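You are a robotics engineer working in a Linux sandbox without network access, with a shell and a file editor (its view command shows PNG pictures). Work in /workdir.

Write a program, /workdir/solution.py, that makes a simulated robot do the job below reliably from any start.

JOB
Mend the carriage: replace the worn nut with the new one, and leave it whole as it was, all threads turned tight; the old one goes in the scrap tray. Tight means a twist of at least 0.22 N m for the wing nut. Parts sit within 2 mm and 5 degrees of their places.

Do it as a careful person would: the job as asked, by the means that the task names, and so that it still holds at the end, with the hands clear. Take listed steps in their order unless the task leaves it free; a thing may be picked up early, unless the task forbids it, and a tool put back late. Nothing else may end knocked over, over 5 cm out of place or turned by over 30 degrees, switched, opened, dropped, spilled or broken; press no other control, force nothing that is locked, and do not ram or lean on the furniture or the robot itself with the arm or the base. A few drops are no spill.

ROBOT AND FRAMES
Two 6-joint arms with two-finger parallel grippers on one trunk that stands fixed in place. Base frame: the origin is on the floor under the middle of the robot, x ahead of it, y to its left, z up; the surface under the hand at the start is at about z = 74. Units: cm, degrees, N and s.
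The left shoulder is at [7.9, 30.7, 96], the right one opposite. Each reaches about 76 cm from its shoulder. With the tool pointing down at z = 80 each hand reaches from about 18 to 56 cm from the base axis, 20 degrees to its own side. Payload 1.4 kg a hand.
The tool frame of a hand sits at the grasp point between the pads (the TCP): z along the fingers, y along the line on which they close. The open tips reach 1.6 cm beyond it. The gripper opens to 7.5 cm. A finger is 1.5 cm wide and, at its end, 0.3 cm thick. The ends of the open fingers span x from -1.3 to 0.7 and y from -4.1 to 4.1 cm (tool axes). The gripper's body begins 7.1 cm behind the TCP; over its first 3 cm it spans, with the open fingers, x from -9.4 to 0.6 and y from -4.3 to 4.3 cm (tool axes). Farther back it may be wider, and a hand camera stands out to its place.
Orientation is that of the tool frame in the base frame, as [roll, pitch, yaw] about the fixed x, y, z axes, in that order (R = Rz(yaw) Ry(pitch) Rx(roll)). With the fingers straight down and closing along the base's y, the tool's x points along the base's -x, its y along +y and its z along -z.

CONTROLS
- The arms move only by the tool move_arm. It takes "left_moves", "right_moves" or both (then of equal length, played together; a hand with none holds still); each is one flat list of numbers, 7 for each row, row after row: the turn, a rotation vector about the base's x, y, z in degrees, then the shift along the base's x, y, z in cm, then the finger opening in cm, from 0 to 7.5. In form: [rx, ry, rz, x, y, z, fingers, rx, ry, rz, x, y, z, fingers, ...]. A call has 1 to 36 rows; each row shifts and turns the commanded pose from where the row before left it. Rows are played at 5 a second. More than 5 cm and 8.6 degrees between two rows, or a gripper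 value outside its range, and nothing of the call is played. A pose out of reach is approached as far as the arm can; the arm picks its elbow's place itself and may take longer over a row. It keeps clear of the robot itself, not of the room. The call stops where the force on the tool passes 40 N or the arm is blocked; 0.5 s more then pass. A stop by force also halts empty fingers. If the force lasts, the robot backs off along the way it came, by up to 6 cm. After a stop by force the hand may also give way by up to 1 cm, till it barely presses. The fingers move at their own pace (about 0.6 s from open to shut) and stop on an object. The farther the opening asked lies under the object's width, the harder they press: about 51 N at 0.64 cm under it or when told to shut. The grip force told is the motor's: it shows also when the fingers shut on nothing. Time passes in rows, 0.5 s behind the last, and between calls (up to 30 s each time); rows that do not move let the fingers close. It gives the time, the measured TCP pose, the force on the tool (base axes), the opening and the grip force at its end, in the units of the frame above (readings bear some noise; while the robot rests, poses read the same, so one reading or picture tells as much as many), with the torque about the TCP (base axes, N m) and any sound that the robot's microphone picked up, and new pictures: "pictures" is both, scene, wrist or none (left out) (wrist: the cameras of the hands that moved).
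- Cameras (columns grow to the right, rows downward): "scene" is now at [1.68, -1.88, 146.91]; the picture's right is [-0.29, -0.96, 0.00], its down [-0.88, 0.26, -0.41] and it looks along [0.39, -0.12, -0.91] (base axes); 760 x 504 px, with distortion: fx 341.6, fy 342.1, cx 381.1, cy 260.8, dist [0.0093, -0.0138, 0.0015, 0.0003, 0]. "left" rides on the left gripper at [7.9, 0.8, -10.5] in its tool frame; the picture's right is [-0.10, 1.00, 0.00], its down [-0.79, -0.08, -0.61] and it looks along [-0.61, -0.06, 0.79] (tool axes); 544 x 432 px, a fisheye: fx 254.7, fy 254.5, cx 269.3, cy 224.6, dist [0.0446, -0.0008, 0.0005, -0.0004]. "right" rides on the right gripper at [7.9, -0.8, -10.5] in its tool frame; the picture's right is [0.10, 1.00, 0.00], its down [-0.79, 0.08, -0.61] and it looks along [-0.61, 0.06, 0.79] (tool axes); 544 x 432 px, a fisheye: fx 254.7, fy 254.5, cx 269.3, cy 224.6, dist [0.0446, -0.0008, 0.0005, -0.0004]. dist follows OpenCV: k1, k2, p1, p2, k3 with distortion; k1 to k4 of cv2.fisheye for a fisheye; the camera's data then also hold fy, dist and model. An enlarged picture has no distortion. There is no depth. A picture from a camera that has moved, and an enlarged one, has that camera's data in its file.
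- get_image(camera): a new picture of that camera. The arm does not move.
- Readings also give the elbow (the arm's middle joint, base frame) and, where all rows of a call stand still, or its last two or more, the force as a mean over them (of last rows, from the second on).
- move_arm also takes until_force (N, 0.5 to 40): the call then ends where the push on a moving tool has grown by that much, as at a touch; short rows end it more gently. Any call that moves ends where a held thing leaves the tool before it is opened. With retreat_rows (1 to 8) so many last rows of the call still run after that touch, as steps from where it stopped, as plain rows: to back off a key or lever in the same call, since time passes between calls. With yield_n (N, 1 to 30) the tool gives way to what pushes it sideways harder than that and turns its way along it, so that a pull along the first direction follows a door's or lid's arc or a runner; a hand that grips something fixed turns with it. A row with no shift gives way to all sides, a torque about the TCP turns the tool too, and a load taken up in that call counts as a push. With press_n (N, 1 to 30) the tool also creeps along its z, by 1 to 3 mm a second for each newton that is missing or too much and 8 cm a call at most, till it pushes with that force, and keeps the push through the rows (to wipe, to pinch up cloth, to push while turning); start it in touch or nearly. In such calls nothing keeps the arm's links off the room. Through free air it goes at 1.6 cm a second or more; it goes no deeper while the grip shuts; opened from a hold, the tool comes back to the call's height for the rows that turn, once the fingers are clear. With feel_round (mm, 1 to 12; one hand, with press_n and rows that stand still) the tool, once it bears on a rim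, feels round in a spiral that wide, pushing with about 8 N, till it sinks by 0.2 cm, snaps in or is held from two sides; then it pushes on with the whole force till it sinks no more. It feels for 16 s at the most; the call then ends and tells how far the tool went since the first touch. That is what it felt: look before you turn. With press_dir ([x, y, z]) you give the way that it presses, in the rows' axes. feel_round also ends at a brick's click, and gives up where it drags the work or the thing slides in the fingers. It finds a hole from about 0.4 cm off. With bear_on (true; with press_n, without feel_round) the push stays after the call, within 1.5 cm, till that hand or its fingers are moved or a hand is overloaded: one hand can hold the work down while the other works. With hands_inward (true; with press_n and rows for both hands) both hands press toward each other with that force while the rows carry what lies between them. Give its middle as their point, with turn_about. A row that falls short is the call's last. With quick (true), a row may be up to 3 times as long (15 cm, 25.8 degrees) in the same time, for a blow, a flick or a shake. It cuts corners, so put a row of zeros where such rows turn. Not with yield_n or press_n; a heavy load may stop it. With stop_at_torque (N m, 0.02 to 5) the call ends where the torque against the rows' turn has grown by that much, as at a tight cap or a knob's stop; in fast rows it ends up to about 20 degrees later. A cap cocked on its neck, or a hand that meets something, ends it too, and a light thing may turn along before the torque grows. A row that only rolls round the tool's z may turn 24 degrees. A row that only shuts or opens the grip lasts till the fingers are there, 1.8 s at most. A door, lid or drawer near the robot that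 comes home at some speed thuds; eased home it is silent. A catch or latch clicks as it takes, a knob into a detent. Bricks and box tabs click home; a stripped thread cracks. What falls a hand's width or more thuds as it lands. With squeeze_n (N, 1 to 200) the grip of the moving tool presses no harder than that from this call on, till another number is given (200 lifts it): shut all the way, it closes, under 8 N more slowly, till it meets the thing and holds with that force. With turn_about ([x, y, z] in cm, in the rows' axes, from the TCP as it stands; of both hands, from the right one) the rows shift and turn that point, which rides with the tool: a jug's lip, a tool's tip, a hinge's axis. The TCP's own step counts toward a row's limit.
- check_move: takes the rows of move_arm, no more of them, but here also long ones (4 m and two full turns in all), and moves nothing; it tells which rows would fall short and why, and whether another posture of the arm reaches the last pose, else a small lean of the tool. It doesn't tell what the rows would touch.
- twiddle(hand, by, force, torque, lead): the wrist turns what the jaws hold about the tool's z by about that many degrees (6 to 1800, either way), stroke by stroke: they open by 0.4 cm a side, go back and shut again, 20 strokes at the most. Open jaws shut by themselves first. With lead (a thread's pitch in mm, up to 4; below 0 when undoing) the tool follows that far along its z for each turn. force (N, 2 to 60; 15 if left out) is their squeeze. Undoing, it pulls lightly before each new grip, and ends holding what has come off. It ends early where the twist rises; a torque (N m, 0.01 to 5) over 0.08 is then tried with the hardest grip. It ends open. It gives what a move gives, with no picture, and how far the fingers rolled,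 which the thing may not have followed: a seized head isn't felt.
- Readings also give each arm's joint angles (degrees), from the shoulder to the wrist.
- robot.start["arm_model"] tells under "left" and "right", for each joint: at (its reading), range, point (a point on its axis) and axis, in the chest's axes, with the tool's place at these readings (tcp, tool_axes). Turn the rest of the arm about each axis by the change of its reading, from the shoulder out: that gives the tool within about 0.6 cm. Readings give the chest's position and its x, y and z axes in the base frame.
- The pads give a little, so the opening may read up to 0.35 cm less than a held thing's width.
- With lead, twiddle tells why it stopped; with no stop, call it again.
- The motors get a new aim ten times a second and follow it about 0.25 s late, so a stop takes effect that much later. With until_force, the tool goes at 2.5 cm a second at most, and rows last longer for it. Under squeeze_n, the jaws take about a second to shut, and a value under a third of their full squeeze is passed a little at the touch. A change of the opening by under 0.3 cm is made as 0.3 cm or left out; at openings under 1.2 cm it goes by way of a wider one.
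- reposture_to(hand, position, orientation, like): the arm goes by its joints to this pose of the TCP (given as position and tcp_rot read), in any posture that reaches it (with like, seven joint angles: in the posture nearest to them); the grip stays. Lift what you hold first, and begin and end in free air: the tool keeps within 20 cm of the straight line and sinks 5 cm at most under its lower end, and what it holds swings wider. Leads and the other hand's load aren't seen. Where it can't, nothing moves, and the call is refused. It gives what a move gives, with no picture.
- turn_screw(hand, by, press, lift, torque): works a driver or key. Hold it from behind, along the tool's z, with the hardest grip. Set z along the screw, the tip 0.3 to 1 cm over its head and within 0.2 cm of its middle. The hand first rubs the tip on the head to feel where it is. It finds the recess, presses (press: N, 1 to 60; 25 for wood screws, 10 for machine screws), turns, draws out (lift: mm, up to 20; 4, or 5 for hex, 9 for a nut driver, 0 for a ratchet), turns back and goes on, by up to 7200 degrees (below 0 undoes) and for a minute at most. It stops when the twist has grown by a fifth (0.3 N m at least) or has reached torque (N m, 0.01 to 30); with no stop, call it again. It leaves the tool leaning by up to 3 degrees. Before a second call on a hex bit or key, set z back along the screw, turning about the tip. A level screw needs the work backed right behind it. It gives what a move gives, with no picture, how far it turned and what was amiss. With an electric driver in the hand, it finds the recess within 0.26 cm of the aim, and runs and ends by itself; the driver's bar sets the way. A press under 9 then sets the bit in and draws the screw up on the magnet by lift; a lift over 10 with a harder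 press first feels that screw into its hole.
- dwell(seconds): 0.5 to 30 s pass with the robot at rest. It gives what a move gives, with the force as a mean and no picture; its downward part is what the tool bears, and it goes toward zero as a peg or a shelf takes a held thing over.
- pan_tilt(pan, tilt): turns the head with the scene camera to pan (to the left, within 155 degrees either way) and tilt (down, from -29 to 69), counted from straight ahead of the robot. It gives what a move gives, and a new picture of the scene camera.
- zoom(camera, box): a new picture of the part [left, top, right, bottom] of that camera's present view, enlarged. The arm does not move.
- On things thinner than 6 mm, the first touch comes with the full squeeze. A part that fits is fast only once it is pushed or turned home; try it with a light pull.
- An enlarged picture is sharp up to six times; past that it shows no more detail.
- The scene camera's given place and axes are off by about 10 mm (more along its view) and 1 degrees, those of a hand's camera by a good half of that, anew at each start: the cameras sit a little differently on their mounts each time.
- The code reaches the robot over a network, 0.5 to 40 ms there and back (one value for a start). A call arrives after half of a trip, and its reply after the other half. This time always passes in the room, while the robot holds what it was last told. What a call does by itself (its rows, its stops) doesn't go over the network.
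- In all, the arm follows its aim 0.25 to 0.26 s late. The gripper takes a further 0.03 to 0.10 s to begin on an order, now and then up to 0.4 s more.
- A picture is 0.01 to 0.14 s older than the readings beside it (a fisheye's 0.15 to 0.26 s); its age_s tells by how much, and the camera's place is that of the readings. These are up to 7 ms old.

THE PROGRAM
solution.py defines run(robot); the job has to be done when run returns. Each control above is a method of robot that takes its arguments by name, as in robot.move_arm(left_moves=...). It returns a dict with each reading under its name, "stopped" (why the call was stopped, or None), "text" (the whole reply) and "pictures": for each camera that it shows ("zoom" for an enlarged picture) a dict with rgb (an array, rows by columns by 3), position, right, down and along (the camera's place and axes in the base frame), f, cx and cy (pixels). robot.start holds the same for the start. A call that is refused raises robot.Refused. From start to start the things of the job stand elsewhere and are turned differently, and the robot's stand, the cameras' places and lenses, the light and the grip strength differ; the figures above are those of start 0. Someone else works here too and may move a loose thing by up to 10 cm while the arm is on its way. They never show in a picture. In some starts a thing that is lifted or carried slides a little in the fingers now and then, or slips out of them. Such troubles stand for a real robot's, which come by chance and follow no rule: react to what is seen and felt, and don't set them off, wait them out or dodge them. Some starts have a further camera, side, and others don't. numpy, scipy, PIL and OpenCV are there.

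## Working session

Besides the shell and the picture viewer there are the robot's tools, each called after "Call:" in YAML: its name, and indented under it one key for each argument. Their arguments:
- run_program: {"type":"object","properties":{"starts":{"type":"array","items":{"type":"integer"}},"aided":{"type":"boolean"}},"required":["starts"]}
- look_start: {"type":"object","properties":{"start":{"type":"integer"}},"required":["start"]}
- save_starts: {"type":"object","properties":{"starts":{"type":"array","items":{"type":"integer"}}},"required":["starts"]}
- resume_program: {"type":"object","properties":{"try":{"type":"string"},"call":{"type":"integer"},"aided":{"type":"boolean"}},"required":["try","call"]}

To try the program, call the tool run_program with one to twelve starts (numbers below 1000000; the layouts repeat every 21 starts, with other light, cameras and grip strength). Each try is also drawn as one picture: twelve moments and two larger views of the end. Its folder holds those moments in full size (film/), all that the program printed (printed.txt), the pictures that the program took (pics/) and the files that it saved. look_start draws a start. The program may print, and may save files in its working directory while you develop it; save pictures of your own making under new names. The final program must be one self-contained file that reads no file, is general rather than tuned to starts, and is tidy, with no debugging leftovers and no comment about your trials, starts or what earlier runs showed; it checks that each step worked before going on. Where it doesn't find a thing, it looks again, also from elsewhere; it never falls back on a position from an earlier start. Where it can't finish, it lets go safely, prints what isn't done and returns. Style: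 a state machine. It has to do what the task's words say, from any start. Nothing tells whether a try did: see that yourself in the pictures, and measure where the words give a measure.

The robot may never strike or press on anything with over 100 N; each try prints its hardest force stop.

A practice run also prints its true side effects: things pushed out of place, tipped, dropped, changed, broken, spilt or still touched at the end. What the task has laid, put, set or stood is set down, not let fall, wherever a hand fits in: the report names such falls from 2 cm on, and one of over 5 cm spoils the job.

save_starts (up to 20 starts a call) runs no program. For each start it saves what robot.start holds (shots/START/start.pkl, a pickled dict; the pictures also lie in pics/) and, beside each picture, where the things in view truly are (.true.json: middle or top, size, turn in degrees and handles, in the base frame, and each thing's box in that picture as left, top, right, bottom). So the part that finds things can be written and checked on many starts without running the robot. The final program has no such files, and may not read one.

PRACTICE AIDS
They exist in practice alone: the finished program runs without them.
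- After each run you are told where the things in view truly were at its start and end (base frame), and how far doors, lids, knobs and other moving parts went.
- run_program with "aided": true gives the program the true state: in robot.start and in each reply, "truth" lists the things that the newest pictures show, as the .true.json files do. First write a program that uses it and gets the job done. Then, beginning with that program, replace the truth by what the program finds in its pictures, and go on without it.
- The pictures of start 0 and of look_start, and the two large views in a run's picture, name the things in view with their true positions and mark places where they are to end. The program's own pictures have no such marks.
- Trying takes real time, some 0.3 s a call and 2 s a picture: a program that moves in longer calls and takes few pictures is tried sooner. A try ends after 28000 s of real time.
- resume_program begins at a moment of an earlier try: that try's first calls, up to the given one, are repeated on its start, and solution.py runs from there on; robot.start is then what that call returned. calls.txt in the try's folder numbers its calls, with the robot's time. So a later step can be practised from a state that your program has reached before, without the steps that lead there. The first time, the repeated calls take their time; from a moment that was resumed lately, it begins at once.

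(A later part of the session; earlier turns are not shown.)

View /workdir/pics/m.png

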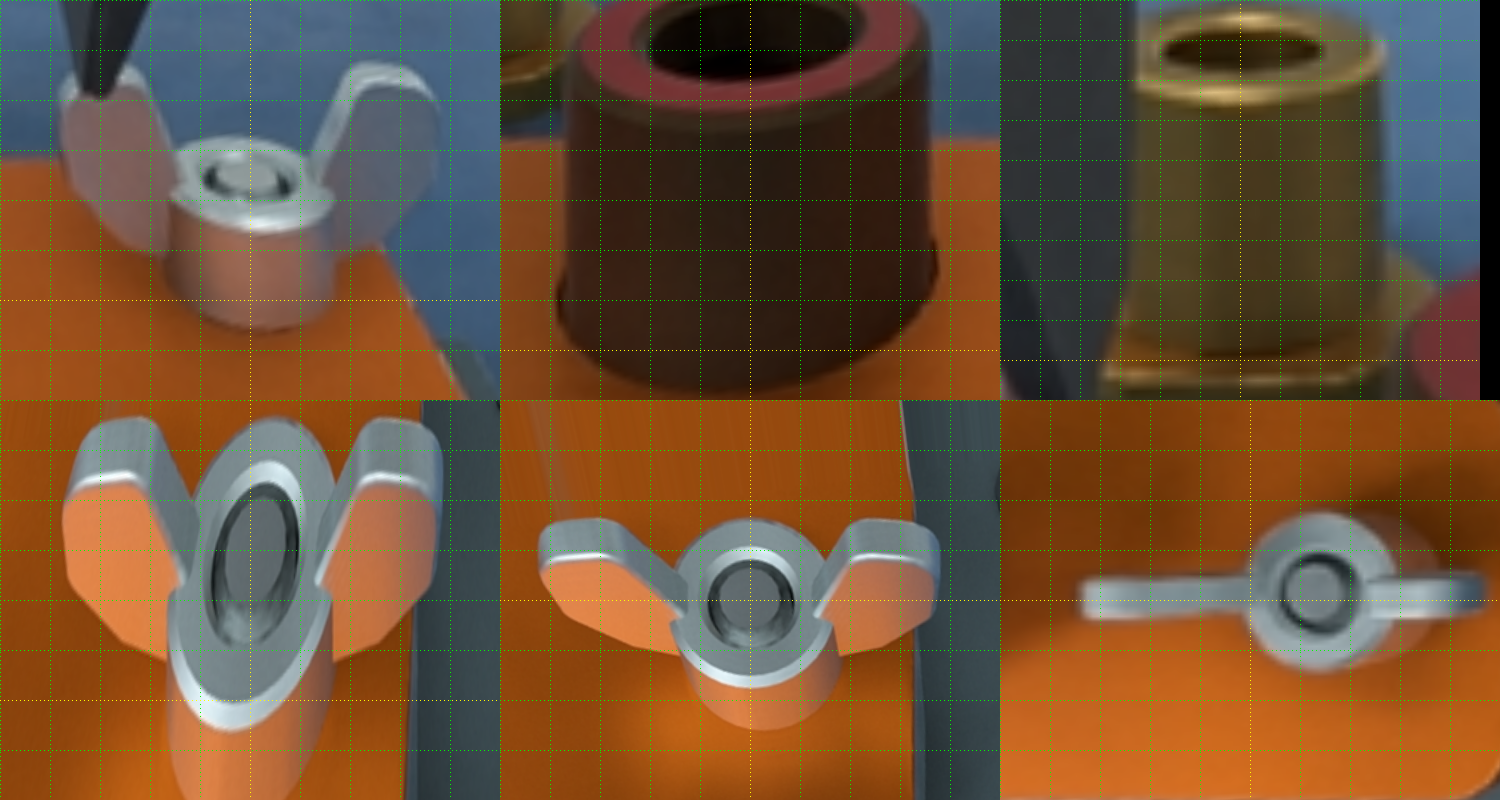

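```bash
cd /workdir; ls; ls dev runs; cat dev/p1_geom.py dev/p2_vision.py
```

```text
dev
kin0.py
lay.py
pics
runs
shots
solution.py
start0
dev:
P.pkl
core.py
dbg.py
e1.py
e2.py
e3.py
e4.py
e5.py
e6.py
e7.py
e8.py
exp.py
fit0.py
g1.py
g2.py
g3.py
g4.py
g5.py
g6.py
g7.py
lib.py
mont.py
p1_geom.py
p2_vision.py
p3_models.py
p4_arm.py
reach.py
t1.py
vis0.py

runs:
002_start0
003_start0
004_start0
005_start0
006_start0
007_start0
008_start0
009_start0
010_start0
011_start0
import cv2
import numpy as np
from scipy.ndimage import gaussian_filter1d
from scipy.spatial import ConvexHull

inv = np.linalg.inv
norm = np.linalg.norm


# ---------------------------------------------------------------- poses (cm, degrees)

def rot(vector):
    return cv2.Rodrigues(np.radians(np.asarray(vector, float)))[0]


def rotvec(R):
    return np.degrees(cv2.Rodrigues(np.ascontiguousarray(R[:3, :3]))[0].ravel())


def pose(p=(0, 0, 0), R=None):
    M = np.eye(4)
    M[:3, 3] = p
    if R is not None:
        M[:3, :3] = R
    return M


def shift(x=0., y=0., z=0.):
    return pose((x, y, z))


def turn(x=0., y=0., z=0.):
    return pose(R=rot((x, y, z)))


def twist(v):
    """Pose from a rotation vector and a shift."""
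    return pose(v[3:6], rot(v[:3]))


def untwist(M):
    return np.r_[rotvec(M), M[:3, 3]]


def carry(M, points):
    return np.asarray(points, float) @ M[:3, :3].T + M[:3, 3]


def heading(M):
    return np.degrees(np.arctan2(M[1, 0] - M[0, 1], M[0, 0] + M[1, 1]))


def tilt(M):
    return np.degrees(np.arccos(np.clip(M[2, 2], -1, 1)))


def wrap(angle, period=360.):
    return (angle + period / 2) % period - period / 2


def blend(A, B, u):
    return pose(A[:3, 3] + u * (B[:3, 3] - A[:3, 3]), rot(u * rotvec(B @ inv(A))) @ A[:3, :3])


def tool_at(p, yaw=0., lean=0.):
    """Tool pose with the fingers down, leaning away from the hand's camera."""
    return pose(p) @ turn(z=yaw) @ turn(y=180 - lean)


class Chain:
    """Kinematics of one arm."""
    MOVING = [0, 1, 3, 4, 5, 6]
    STRAIGHT_ELBOW = 15.

    def __init__(self, model, chest):
        self.points = np.array(model['point'])[self.MOVING] + chest
        axes = np.array(model['axis'])[self.MOVING]
        self.axes = axes / norm(axes, axis=1)[:, None]
        self.home = np.array(model['at'])[self.MOVING]
        self.low, self.high = np.array(model['range'])[self.MOVING].T
        self.low[2] = self.STRAIGHT_ELBOW
        self.tool = pose(np.array(model['tcp']) + chest, rot(rotvec(np.array(model['tool_axes']).T)))

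    def forward(self, q):
        """Tool pose, and its Jacobian (turn, then shift, per degree) in the base frame."""
        R, t = np.eye(3), np.zeros(3)
        axes, points = np.empty((6, 3)), np.empty((6, 3))
        for j in range(6):
            axes[j], points[j] = R @ self.axes[j], R @ self.points[j] + t
            Q = rot(self.axes[j] * (q[j] - self.home[j]))
            t = t + R @ (self.points[j] - Q @ self.points[j])
            R = R @ Q
        H = pose(t, R) @ self.tool
        return H, np.r_[axes.T, np.radians(np.cross(axes, H[:3, 3] - points)).T]

    def inverse(self, H, q, offset=0.):
        """Joint readings near q that give H, and how far they miss it."""
        scale = np.array([.35, .35, .35, 1, 1, 1])
        q = np.array(q, float)
        for _ in range(40):
            now, J = self.forward(q + offset)
            miss = scale * np.r_[rotvec(H @ inv(now)), H[:3, 3] - now[:3, 3]]
            if norm(miss) < 2e-3:
                break
            J = J * scale[:, None]
            step = np.linalg.solve(J.T @ J + 2e-4 * np.eye(6), J.T @ miss)
            moved = np.clip(q + step * min(1, 20 / np.abs(step).max()), self.low, self.high)
            if np.abs(moved - q).max() < 1e-3:
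                break
            q = moved
        return q, norm(miss)


# ---------------------------------------------------------------- pictures and edge fitting

# Colour weights that are higher inside an outline than outside it; ANY takes any contrast.
WARM = np.array([1., 0, -1])
RED = np.array([.5, -1, .5])
NOT_BLUE = np.array([0, 2., -2])
LIGHT = np.ones(3) / 3
DARK = -LIGHT
ANY = np.zeros(3)


class View:
    """A picture and its lens."""

    def __init__(self, picture):
        self.rgb = np.asarray(picture['rgb'], np.float32)
        self.size = np.array(self.rgb.shape[1::-1])
        self.f = np.array([picture['f'], picture.get('fy', picture['f'])])
        self.centre = np.array([picture['cx'], picture['cy']])
        self.fisheye = np.array(picture['dist'][:4]) if picture.get('model') == 'fisheye' else None

    def bend(self, angle):
        return angle * (1 + sum(k * angle ** (2 * i + 2) for i, k in enumerate(self.fisheye)))

    def project(self, X):
        if self.fisheye is None:
            return X[..., :2] / np.maximum(X[..., 2:], .5) * self.f + self.centre
        r = norm(X[..., :2], axis=-1, keepdims=True) + 1e-9
        return X[..., :2] / r * self.bend(np.minimum(np.arctan2(r, X[..., 2:]), 1.6)) * self.f + self.centre

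    def rays(self, uv):
        xy = (np.asarray(uv, float) - self.centre) / self.f
        if self.fisheye is not None:
            r = norm(xy, axis=-1, keepdims=True) + 1e-9
            angles = np.linspace(0, 1.5, 200)
            xy = xy / r * np.tan(np.interp(r, self.bend(angles), angles))
        return np.concatenate([xy, np.ones_like(xy[..., :1])], -1)

    def shows(self, X, margin=4):
        uv = self.project(X)
        return (X[..., 2] > 2) & (uv > margin).all(-1) & (uv < self.size - 1 - margin).all(-1)

    def colours(self, uv):
        flat = np.asarray(uv, np.float32).reshape(len(uv), -1, 2)
        out = cv2.remap(self.rgb, flat[..., 0], flat[..., 1], cv2.INTER_LINEAR, borderMode=cv2.BORDER_REPLICATE)
        return out.reshape(uv.shape[:-1] + (3,))


def rounded(a, b, r, step=.3, centre=(0, 0)):
    """Outline of a rounded rectangle: rows of x, y and the outward normal."""
    rows = []
    for k, corner in enumerate([(a - r, b - r), (r - a, b - r), (r - a, r - b), (a - r, r - b)]):
        n = np.array([np.cos(k * np.pi / 2), np.sin(k * np.pi / 2)])
        length = 2 * ((a if k % 2 else b) - r)
        count = round(length / step)
        for i in range(count):
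            rows.append([*(corner + r * n + np.array([n[1], -n[0]]) * length * (1 - (i + .5) / count)), *n])
        count = round(r * np.pi / 2 / step)
        for i in range(count):
            angle = (k + (i + .5) / count) * np.pi / 2
            n = np.array([np.cos(angle), np.sin(angle)])
            rows.append([*(corner + r * n), *n])
    return np.array(rows) + [*centre, 0, 0]


def circle(r, centre=(0, 0), count=24):
    angle = (np.arange(count) + .5) * 2 * np.pi / count
    n = np.c_[np.cos(angle), np.sin(angle)]
    return np.c_[r * n + centre, n]


def rim(outline, z, colour):
    """Edge samples (point, tangent, colour weights) of an outline at height z."""
    n = len(outline)
    return np.c_[outline[:, :2], np.broadcast_to(z, n), -outline[:, 3], outline[:, 2], np.zeros(n),
                 np.tile(colour, (n, 1))]


def line(a, b, colour, count):
    """Edge samples from a to b, with the inside on their left as the camera sees them."""
    a, b = np.array(a, float), np.array(b, float)
    return np.c_[np.linspace(a, b, count), np.tile(np.r_[(b - a) / norm(b - a), colour], (count, 1))]


def facing(outline, eye):
    return ((eye[:2] - outline[:, :2]) * outline[:, 2:]).sum(1) > 0


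def flanks(r, z0, z1, eye, colour, centre=(0, 0), count=6):
    """The two straight sides of an upright cylinder."""
    d = eye[:2] - centre
    if norm(d) < 1.5 * r:
        return np.empty((0, 9))
    towards, spread = np.arctan2(d[1], d[0]), np.arccos(r / norm(d))
    a, b = (r * np.array([np.cos(t), np.sin(t)]) + centre for t in (towards + spread, towards - spread))
    return np.r_[line([*a, z0], [*a, z1], colour, count), line([*b, z1], [*b, z0], colour, count)]


def prism(outline, z0, z1, grow=0.):
    """A convex solid as rows of half spaces."""
    o = outline[np.unique(outline[:, 2:].round(2), axis=0, return_index=True)[1]]
    sides = np.c_[o[:, 2:], np.zeros(len(o)), -(o[:, :2] * o[:, 2:]).sum(1) - grow]
    return np.r_[sides, [[0, 0, 1, -z1 - grow], [0, 0, -1, z0]]]


def hull(points, grow=0.):
    return np.unique(ConvexHull(points).equations.round(5), axis=0) - [0, 0, 0, grow]


def placed(solids, M):
    return [S @ inv(M) for S in solids]


def hidden(points, eye, solids):
    out = np.zeros(len(points), bool)
    for S in solids:
        depth, rate = points @ S[:, :3].T + S[:, 3], (eye - points) @ S[:, :3].T
        t = -depth / np.where(np.abs(rate) < 1e-9, 1e-9, rate)
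        out |= np.where(rate >= 0, t, 1).min(1) > np.maximum(np.where(rate < 0, t, 0).max(1), .004)
    return out


def unhidden(edges, eye, solids):
    return edges[~hidden(edges[:, :3], eye, solids)]


def contrast(view, M, edges, offsets):
    """Pixel, outward normal and edge strength along that normal for every sample."""
    uv = view.project(carry(M, edges[:, :3]))
    t = view.project(carry(M, edges[:, :3] + .01 * edges[:, 3:6])) - uv
    t /= norm(t, axis=1)[:, None] + 1e-12
    n = np.c_[-t[:, 1], t[:, 0]]
    grid = (uv[:, None, None] + offsets[:, None, None] * n[:, None, None]
            + np.array([-1.5, 0, 1.5])[:, None] * t[:, None, None])
    slope = 2 * gaussian_filter1d(view.colours(grid).mean(2), 2, axis=1, order=1, mode='nearest')
    signed = -(slope * edges[:, None, 6:]).sum(2)
    return uv, n, np.where(edges[:, 6:].any(1)[:, None], signed, norm(slope, axis=2) / 1.7)


def search(view, M, edges, reach):
    """Where the picture has each edge, within reach pixels of the model."""
    offsets = np.arange(-reach - 3, reach + 3.1, .5)
    uv, n, g = contrast(view, M, edges, offsets)
    core = g[:, 6:-6]
    peaks = np.where((core >= g[:, 5:-7]) & (core >= g[:, 7:-5]), core, 0)
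    k = np.argmax(peaks * np.exp(-.5 * (offsets[6:-6] / reach) ** 2), 1)
    i = np.arange(len(edges))
    a, b, c = g[i, k + 5], g[i, k + 6], g[i, k + 7]
    offset = offsets[k + 6] + .5 * np.clip(.5 * (a - c) / np.minimum(a - 2 * b + c, -1e-6), -1, 1)
    return uv + offset[:, None] * n, n, peaks[i, k] > 2


class Match:
    """A fitted pose in the camera's frame, with its support and its information matrix."""

    def __init__(self, M, count=0, share=0., information=None):
        self.M, self.count, self.share, self.information = M, count, share, information


def fit(view, guess, model, spread, reaches=(12, 7, 4, 3, 3), blockers=(), start=None):
    """Fit model(eye) -> edges to the picture; spread is how far the guess may be off."""
    M = guess if start is None else start
    prior = 1 / np.array(spread, float) ** 2
    for reach in reaches:
        eye = inv(M)[:3, 3]
        edges = unhidden(model(eye), eye, placed(blockers, inv(M)))
        edges = edges[view.shows(carry(M, edges[:, :3]))]
        if len(edges) < 8:
            return Match(M)
        points = edges[:, :3]
        found, n, clear = search(view, M, edges, reach)
        for tolerance in (.6, .4, .3, .25):
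            X = carry(M, points)
            uv = view.project(X)
            error = ((found - uv) * n).sum(1)
            g = np.stack([((view.project(X + 1e-3 * axis) - uv) * n).sum(1) for axis in M[:3, :3].T], 1) * 1e3
            J = np.c_[np.radians(np.cross(points, g)), g]
            s = max(1., reach * tolerance)
            w = clear / (1 + (error / s) ** 2) ** 2 / (1.5 * s) ** 2
            information = J.T @ (J * w[:, None])
            M = M @ twist(np.linalg.solve(information + np.diag(prior),
                                          J.T @ (w * error) - prior * untwist(inv(guess) @ M)))
    good = clear & (np.abs(((found - view.project(carry(M, points))) * n).sum(1)) < 1.5)
    match = Match(M, good.sum(), good.mean(), information)
    match.debug = (view, points, good)  # DEV
    return match
```

```bash
cd /workdir; cat dev/p3_models.py dev/p4_arm.py dev/dbg.py dev/lib.py dev/mont.py
```

```text
# ---------------------------------------------------------------- shapes

def finger_edges(width):
    """The fingers' outer edges and ends as the hand's camera sees them."""
    edges = []
    for s in (-1, 1):
        for (z0, t0), (z1, t1) in (((1.35, .33), (-.6, .668)), ((-1.2, .792), (-3.5, 1.735))):
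            ends = [(.62 - .013 * z0, s * (width / 2 + t0), z0), (.62 - .013 * z1, s * (width / 2 + t1), z1)]
            edges.append(line(*ends[::-s], DARK, 10))
        y = s * (width / 2 + .19)
        edges.append(line((.6, y + .04, 1.6), (.6, y - .04, 1.6), DARK, 3))
    return np.vstack(edges)


def hand_solids(width, grow=.15):
    sections = [(1.6, -.4, .3), (-.85, -2.8, .7), (-3.5, -7, 1.8), (-7, -9.4, 3.5)]
    solids = [hull([(x, s * (width / 2 + y), z) for z, back, thick in part for x in (.65, back) for y in (0, thick)], grow)
              for s in (-1, 1) for part in (sections[:2], sections[1:])]
    return solids + [hull([(x, y, z) for x in (-9.4, .8) for y in (-6, 6) for z in (-4.5, -12)])]


STUDS = (-6.4, 6.4)
BASE = rounded(4.99, 10.48, 0, .4)
SCREWS = np.vstack([circle(.5, (x, y), 12) for x in (-3.9, 3.9) for y in (-9.4, 9.4)])
PLATE = rounded(2.5, 8, .85)
BODY = [prism(rounded(3.2, 3.2, .6), 1.2, 4, .1), prism(rounded(1.9, 8, 1), 1.2, 4, .1)]


def carriage_model(plate=True, worn=True):
    nut = [prism(circle(1.7), 4, 7.2, .1)]
    wings = [prism(circle(2, (0, y)), 4.8, 7) for y in STUDS]
    slab = [prism(PLATE, 4, 4.8, .1)]

    def model(eye):
        base = np.r_[rim(BASE[~facing(BASE, eye)], 1.2, NOT_BLUE), rim(SCREWS, 1.25, DARK)]
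        edges = [unhidden(base, eye, BODY + nut + wings + slab)]
        if plate:
            edges.append(unhidden(rim(PLATE, 4.8, WARM), eye, nut + wings))
        if worn:
            edges += [rim(circle(1.66), 7.2, RED), rim(circle(1.17), 7.2, -RED)]
        return np.vstack(edges)
    return model


# ---------------------------------------------------------------- one arm

class Arm:
    """An arm, its camera, and a Kalman filter for how far the true hand is from the read one.

    The filter's state is: joint offsets, joint play, a twist of the base and a twist of the tool.
    """
    SPREAD = np.r_[1.5, 2, 2.5, 2.5, 2.5, 3, .25, .4, .5, .5, .5, .4, .3, .3, 1, 1.5, 1.5, 1, .6, .6, .6, .15, .1, .2]

    def __init__(self, robot, side):
        start = robot.start
        self.robot, self.side = robot, side
        self.chain = Chain(start['arm_model'][side], np.array(start['chest position']))
        self.state = np.zeros(24)
        self.cov = np.diag(self.SPREAD ** 2)
        self.q = self.chain.home
        self.read(start)
        self.aim, self.opening = self.reading, self.width
        picture = start['pictures'][side]
        self.lens = View(picture)
        axes = rot(rotvec(np.c_[picture['right'], picture['down'], picture['along']]))
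        self.mount = inv(self.reading) @ pose(picture['position'], axes)

    def read(self, reply):
        key = self.side + '_'
        roll, pitch, yaw = reply[key + 'tcp_rot']
        self.reading = pose(reply[key + 'position']) @ turn(z=yaw) @ turn(y=pitch) @ turn(x=roll)
        q = self.chain.inverse(self.reading, np.array(reply[key + 'joint angles'])[Chain.MOVING])[0]
        kept = np.exp(-np.abs(q - self.q).max() / 60)
        fade = np.r_[np.ones(6), np.full(6, kept), np.ones(12)]
        self.state = self.state * fade
        self.cov = self.cov * np.outer(fade, fade) + np.diag((1 - fade ** 2) * self.SPREAD ** 2)
        self.q, self.reply = q, reply
        self.width = reply[key + 'grip_width']
        self.force = np.array(reply[key + 'wrist_force'])
        self.torque = np.array(reply[key + 'torque'])
        return reply

    def predict(self, x):
        return twist(x[12:18]) @ self.chain.forward(self.q + x[:6] + x[6:12])[0] @ twist(x[18:])

    @property
    def hand(self):
        return self.predict(self.state)

    @property
    def camera(self):
        return self.hand @ self.mount

    def learn(self, fixed, match):
        """Take in a sighting of a thing whose true pose is fixed."""
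        noise = inv(match.information + 1e-3 * np.eye(6)) + np.diag([.1, .1, .1, .01, .01, .01]) ** 2

        def error(x):
            return untwist(inv(match.M) @ inv(self.predict(x) @ self.mount) @ fixed)

        x = self.state
        for _ in range(2):
            e = error(x)
            J = np.stack([error(x + 1e-2 * d) - e for d in np.eye(24)], 1) * 1e2
            gain = self.cov @ J.T @ inv(J @ self.cov @ J.T + noise)
            x = self.state - gain @ (e + J @ (self.state - x))
        self.state, self.cov = x, self.cov - gain @ J @ self.cov

    def joints_for(self, H, near=None):
        x = self.state
        return self.chain.inverse(inv(twist(x[12:18])) @ H @ inv(twist(x[18:])),
                                  self.q if near is None else near, x[:6] + x[6:12])

    def send(self, rows, **options):
        moves = [float(v) for row in rows for v in row]
        reply = self.read(self.robot.move_arm(**{self.side + '_moves': moves}, pictures='none', **options))
        for row in rows:
            self.aim = pose(self.aim[:3, 3] + row[3:6], rot(row[:3]) @ self.aim[:3, :3])
        self.opening = rows[-1][6]
        if reply['stopped']:
            self.aim = self.reading
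        return reply['stopped']

    def follow(self, poses, opening=None, step=3., swing=8., rest=0, **options):
        """Move through true poses; returns why the move was stopped, if it was."""
        opening = self.opening if opening is None else opening
        rows, q, at = [], self.q, self.aim
        for H in poses:
            q = self.joints_for(H, q)[0]
            goal = self.chain.forward(q)[0]
            change = np.r_[rotvec(goal @ inv(at)), goal[:3, 3] - at[:3, 3]]
            count = max(1, int(np.ceil(max(norm(change[:3]) / swing, norm(change[3:]) / step))))
            rows += [np.r_[change / count, opening]] * count
            at = goal
        rows += [np.r_[np.zeros(6), opening]] * rest
        for i in range(0, len(rows), 36):
            stopped = self.send(rows[i:i + 36], **options)
            if stopped:
                return stopped

    def grip(self, opening, **options):
        return self.send([np.r_[np.zeros(6), opening]], **options)

    def settle(self, H, tolerance=.08, tries=4, weights=(1, 1, 1)):
        """Work the joints' friction out of the hand's position."""
        for _ in range(tries):
            miss = H[:3, 3] - self.hand[:3, 3]
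            if norm(miss * weights) < tolerance:
                return
            self.send([np.r_[np.zeros(3), .8 * np.clip(miss, -1, 1), self.opening]])

    def zoom(self, points, margin=25):
        """An enlarged picture of the given true points."""
        uv = self.lens.project(carry(inv(self.camera), points))
        low, high = np.clip([uv.min(0) - margin, uv.max(0) + margin], 0, self.lens.size)
        half = np.clip((high - low).max() / 2, 50, 170)
        middle = np.clip((low + high) / 2, half, self.lens.size - half)
        box = [int(v) for v in np.r_[middle - half, middle + half]]
        return View(self.robot.zoom(camera=self.side, box=box)['pictures']['zoom'])

    def blockers(self, grow=.2):
        return placed(hand_solids(self.width, grow), inv(self.mount))


import pickle
from PIL import Image
np.set_printoptions(precision=2, suppress=True, linewidth=170)
def dshow(a,tag=''):
    r=a.reply;H=a.hand
    print(f"{tag} t={r['time_s']} true={H[:3,3]} lag={a.reading[:3,3]-a.aim[:3,3]} {rotvec(a.reading@inv(a.aim))} w={a.width} gf={r[a.side+'_gripper_force']} f={a.force} tq={a.torque} stop={r['stopped']}")
def dtruth(a,*names):
    print('    truth',[(t['centre'],t['yaw'],t['tilt']) for t in a.reply.get('truth',[]) if t['name'] in names and 'centre' in t])
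def dtext(a):
    print('   TEXT',[l for l in a.reply['text'].split('\n') if not l.startswith(('left_','right_','chest','head','time'))])
def dsee(a,C,model,reaches=(12,7,4,3,3),pts=None):
    v=a.zoom(carry(C,[(x,y,1) for x in (-5,5) for y in (-10.5,10.5)]) if pts is None else pts)
    m=fit(v,inv(a.camera)@C,model,[3,3,3,1,1,1],reaches,a.blockers())
    old=a.hand
    if m.share>.6: a.learn(C,m)
    print('  see',m.count,round(m.share,2),'true',a.hand[:3,3],'jump',a.hand[:3,3]-old[:3,3],rotvec(a.hand@inv(old)))
    return v
def dstart0(robot):
    a=Arm(robot,'right');a.mount=inv(twist([0,0,0,-.95,.43,.94]))@a.mount
    a.state[:6]=[-.78,1.59,-1.68,1.43,-1.72,-4.07];a.state[18:]=[0,.6,-.2,0,0,-.4]
    return a,shift(48.5,-8,74)
def dresume(robot,start):
    now=robot.start
    old=pickle.load(open(f'/workdir/shots/{start}/start.pkl','rb'))
    class R:
        def __getattr__(s,k): return old if k=='start' else getattr(robot,k)
    return R(),now
import json,os,glob
for _f in ('p1_geom','p2_vision','p3_models','p4_arm','dbg'):
    exec(open(os.path.dirname(os.path.abspath(__file__))+'/'+_f+'.py').read())
def load(f):
    d=json.load(open(f.replace('.png','.json')));d['rgb']=np.array(Image.open(f).convert('RGB'))
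    v=View(d);v.T=pose(d['position'],rot(rotvec(np.c_[d['right'],d['down'],d['along']])));return v
def plane(v,M,A,u,w,eu,ew,k=100,grid=.5):
    us=np.arange(eu[0],eu[1],1/k);ws=np.arange(ew[1],ew[0],-1/k)
    X=np.array(A)+us[None,:,None]*np.array(u)+ws[:,None,None]*np.array(w)
    im=np.clip(v.colours(v.project(carry(M,X))),0,255).astype(np.uint8)
    if grid:
        for i,x in enumerate(us):
            if abs(wrap(x,grid))<.5/k: im[::4,i]=(0,255,0) if abs(x)>1e-3 else (255,255,0)
        for i,x in enumerate(ws):
            if abs(wrap(x,grid))<.5/k: im[i,::4]=(0,255,0) if abs(x)>1e-3 else (255,255,0)
    return im
def overlay(m,k=1):
    v,P,good=m.debug;im=cv2.resize(v.rgb.astype(np.uint8),None,fx=k,fy=k,interpolation=cv2.INTER_CUBIC)
    for u,g in zip(v.project(carry(m.M,P)),good): cv2.circle(im,tuple(((u+.5)*k-.5).round().astype(int)),1,(0,255,0) if g else (255,0,255),-1)
    return im
def sheet(ims,cols,name='/workdir/pics/m.png'):
    h=max(i.shape[0] for i in ims);w=max(i.shape[1] for i in ims);W=np.zeros((h*((len(ims)+cols-1)//cols),w*cols,3),np.uint8)
    for k,i in enumerate(ims): W[k//cols*h:k//cols*h+i.shape[0],k%cols*w:k%cols*w+i.shape[1]]=i
    Image.fromarray(W).save(name)
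import sys
from PIL import Image, ImageDraw
out=sys.argv[1]; cols=int(sys.argv[2]); size=int(sys.argv[3]); fs=sys.argv[4:]
ims=[Image.open(f).convert('RGB') for f in fs]
ims=[i.resize((size,int(i.size[1]*size/i.size[0])),Image.LANCZOS) for i in ims]
h=max(i.size[1] for i in ims)
W=Image.new('RGB',(cols*size,h*((len(ims)+cols-1)//cols)))
for k,i in enumerate(ims):
    ImageDraw.Draw(i).text((2,2),fs[k].split('/')[-1],fill=(255,255,0))
    W.paste(i,((k%cols)*size,(k//cols)*h))
W.save(out)
```

```bash
cd /workdir; cat dev/e5.py dev/e6.py dev/e7.py dev/e8.py; ls runs/011_start0 runs/010_start0 runs/009_start0 runs/008_start0; ls shots/0 shots/0/pics; cat shots/0/pics/*right.true.json | head -150
```

```text
def run(robot):
    a,C=dstart0(robot);model=carriage_model()
    S=np.array([48.5,-14.4,0]);lean=20
    def at(z,yaw): 
        return tool_at(S+[0,0,z],yaw,lean)@shift(-.1,0,-1.6)   # fingertip middle at S,z
    for yaw in (-60,100,0):
        a.follow([blend(a.hand,at(83,yaw),u) for u in (.25,.5,.75,1)],5,rest=1);dsee(a,C,model)
    psi=0;z=79.3
    for k in range(14):
        y0=(psi+60)%90-60;tips=abs(wrap(y0-psi,180))<45
        if k: a.follow([at(z,y) for y in np.arange(y1,y0-1,-7.5)],rest=1)
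        else: a.follow([at(z,y0)],rest=1)
        dshow(a,f'{k} back');dsee(a,C,model)
        a.settle(at(z,y0),.1,2)
        a.grip(0,squeeze_n=20);dshow(a,f'  grip tips={tips}');dtruth(a,'wing nut')
        y1=120
        a.follow([at(z,y) for y in np.arange(y0,y1+1,7.5)]);dshow(a,'  turned');dtruth(a,'wing nut');dtext(a)
        psi+=y1-y0
        a.grip(5);dtruth(a,'wing nut')
        t=[t for t in a.reply['truth'] if t['name']=='wing nut' and t['centre'][1]<-8]
        if t: z=t[0]['centre'][2]-.6
        if z>80.1: break
def run(robot):
    print(list(robot.start))
    robot,now=dresume(robot,0)
    a,C=dstart0(robot);model=carriage_model();a.read(now);a.aim=a.reading;a.opening=5
    S=np.array([48.5,-14.4,0]);lean=20
    def at(z,yaw): 
        return tool_at(S+[0,0,z],yaw,lean)@shift(-.1,0,-1.6)
    def nut(): return [t for t in a.reply['truth'] if t['name']=='wing nut' and t['centre'][1]<-8][0]
    dsee(a,C,model)
    z=80;y1=120
    for k in range(14):
        t=nut();psi=t['yaw']+90;z=t['centre'][2]-.6
        y0=130-(130-psi)%180
        a.follow([at(z,y) for y in np.linspace(y1,y0,13)],swing=17,quick=True,rest=1)
        if k%4==0: dsee(a,C,model)
        a.settle(at(z,y0),.15,1)
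        a.grip(0,squeeze_n=20)
        y1=y0-180
        if y1<-70: y1=-70
        if z<79.35: break
        a.follow([at(z-.1,y) for y in np.linspace(y0,y1,25)],stop_at_torque=.2);dshow(a,f'{k} turned');dtruth(a,'wing nut')
        if a.reply['stopped']: dtext(a);break
        a.grip(5)
    print('fine')
    y=heading(a.hand@turn(y=-180+lean));dshow(a,f'{y}')
    for i in range(30):
        y-=6
        if y<-75: break
        a.follow([at(z-.1,y)],rest=2);t=nut()
        print(round(y),round(heading(a.hand@turn(y=-180+lean)),1),t['yaw']+90,t['centre'],a.torque,a.force,a.reply['stopped'],[l for l in a.reply['text'].split('\n') if 'sound' in l or 'mean' in l])
def run(robot):
    robot,now=dresume(robot,0)
    a,C=dstart0(robot);model=carriage_model();a.read(now);a.aim=a.reading;a.opening=0
    S=np.array([48.5,-14.4,0]);lean=20
    def at(z,yaw): 
        return tool_at(S+[0,0,z],yaw,lean)@shift(-.1,0,-1.6)
    def nut(): return [t for t in a.reply['truth'] if t['name']=='wing nut' and t['centre'][1]<-8][0]
    a.grip(5);dsee(a,C,model)
    y1=-70;z=79.3
    for k in range(3):
        t=nut();psi=t['yaw']+90
        y0=130-(130-psi)%180
        a.follow([at(z,y) for y in np.linspace(y1,y0,13)],swing=17,quick=True,rest=1)
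        dsee(a,C,model)
        a.settle(at(z,y0),.15,2)
        a.grip(0,squeeze_n=30)
        y=y0;hi=0
        while y>y0-179:
            y-=10 if not hi else 3
            a.follow([at(z,y)],rest=2);t=nut()
            H=a.reading;t6=H[:3,2]@(a.torque+np.cross(H[:3,0]*.044,a.force))
            print(round(y),round(heading(a.hand@turn(y=-180+lean)),1),wrap(t['yaw']+90-y,180),t['centre'][2],a.torque,round(t6,2),a.force,a.width,a.reply['stopped'],[l for l in a.reply['text'].split('\n') if 'sound' in l or 'right_mean t' in l])
            if a.torque[2]>.15: hi+=1
            if hi>25 or a.reply['stopped']: return
        y1=y
        a.grip(5)
def run(robot):
    robot,now=dresume(robot,0)
    a,C=dstart0(robot);model=carriage_model();a.read(now);a.aim=a.reading;a.opening=0
    S=np.array([48.5,-14.4,0]);lean=20
    def at(z,yaw): 
        return tool_at(S+[0,0,z],yaw,lean)@shift(-.1,0,-1.6)
    def nut(): return [t for t in a.reply['truth'] if t['name']=='wing nut' and t['centre'][1]<-8][0]
    a.grip(5);dsee(a,C,model)
    z=79.15
    t=nut();y0=t['yaw']+90-270
    a.follow([at(z,y) for y in np.linspace(49,y0,7)],rest=1)
    dsee(a,C,model)
    a.settle(at(z,y0),.1,3)
    a.grip(0,squeeze_n=200);a.grip(0);dsee(a,C,model,pts=[S+[0,0,80]+d for d in ([5,5,0],[-5,-5,0])])
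    y=y0
    while y>-80:
        y-=3
        a.follow([at(z,y)],rest=3);t=nut()
        H=a.reading;t6=H[:3,2]@(a.torque+np.cross(H[:3,0]*.044,a.force))
        print(round(y),round(heading(a.hand@turn(y=-180+lean)),1),t['yaw'],t['centre'][2],a.torque,round(t6,2),a.force,a.width,a.reply['right_gripper_force'],a.reply['stopped'],[l for l in a.reply['text'].split('\n') if not l.startswith(('left_','right','chest','head','time'))])
        if a.reply['stopped']: break
    dsee(a,C,model,pts=[S+[0,0,80]+d for d in ([5,5,0],[-5,-5,0])])
runs/008_start0:
calls.txt
film
film.png
pics
printed.txt
solution.py

runs/009_start0:
calls.txt
film
film.png
pics
printed.txt
solution.py

runs/010_start0:
calls.txt
film
film.png
pics
printed.txt
solution.py

runs/011_start0:
calls.txt
film
film.png
pics
printed.txt
solution.py
shots/0:
pics
start.pkl

shots/0/pics:
000_left.json
000_left.png
000_left.true.json
000_right.json
000_right.png
000_right.true.json
000_scene.json
000_scene.png
000_scene.true.json
{"time_s": 0.0, "things": [{"name": "new nut", "centre": [62.6, -0.2, 76.0], "size": [4.9, 4.4, 4.0], "yaw": -75.0, "tilt": 0, "foot_top_z": [74.0, 78.0], "box": [309, 279, 332, 305]}, {"name": "keeper plate", "centre": [48.5, -8.0, 78.4], "size": [16.0, 5.0, 0.8], "yaw": -90.0, "tilt": 0, "foot_top_z": [78.0, 78.8], "box": [259, 234, 331, 265]}, {"name": "wing nut", "centre": [48.5, -1.6, 79.9], "size": [3.8, 1.7, 2.2], "yaw": -90.0, "tilt": 0, "foot_top_z": [78.8, 81.0]}, {"name": "wing nut", "centre": [48.5, -14.4, 79.9], "size": [3.8, 1.7, 2.2], "yaw": -90.0, "tilt": 0, "foot_top_z": [78.8, 81.0], "box": [258, 244, 282, 258]}, {"name": "worn nut", "centre": [48.5, -8.0, 79.2], "size": [4.9, 4.4, 4.0], "yaw": -90.0, "tilt": 0, "foot_top_z": [77.2, 81.2], "box": [295, 243, 317, 269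]}, {"name": "scrap tray", "top": [51.0, -44.0, 74.4], "size": [12.4, 11.4], "yaw": -93.0}, {"name": "scrap tray", "centre": [51.0, -44.0, 75.4], "size": [13.0, 12.0, 2.8], "yaw": -93.0, "tilt": 0, "foot_top_z": [74.0, 76.8], "box": [82, 194, 152, 262]}]}
```

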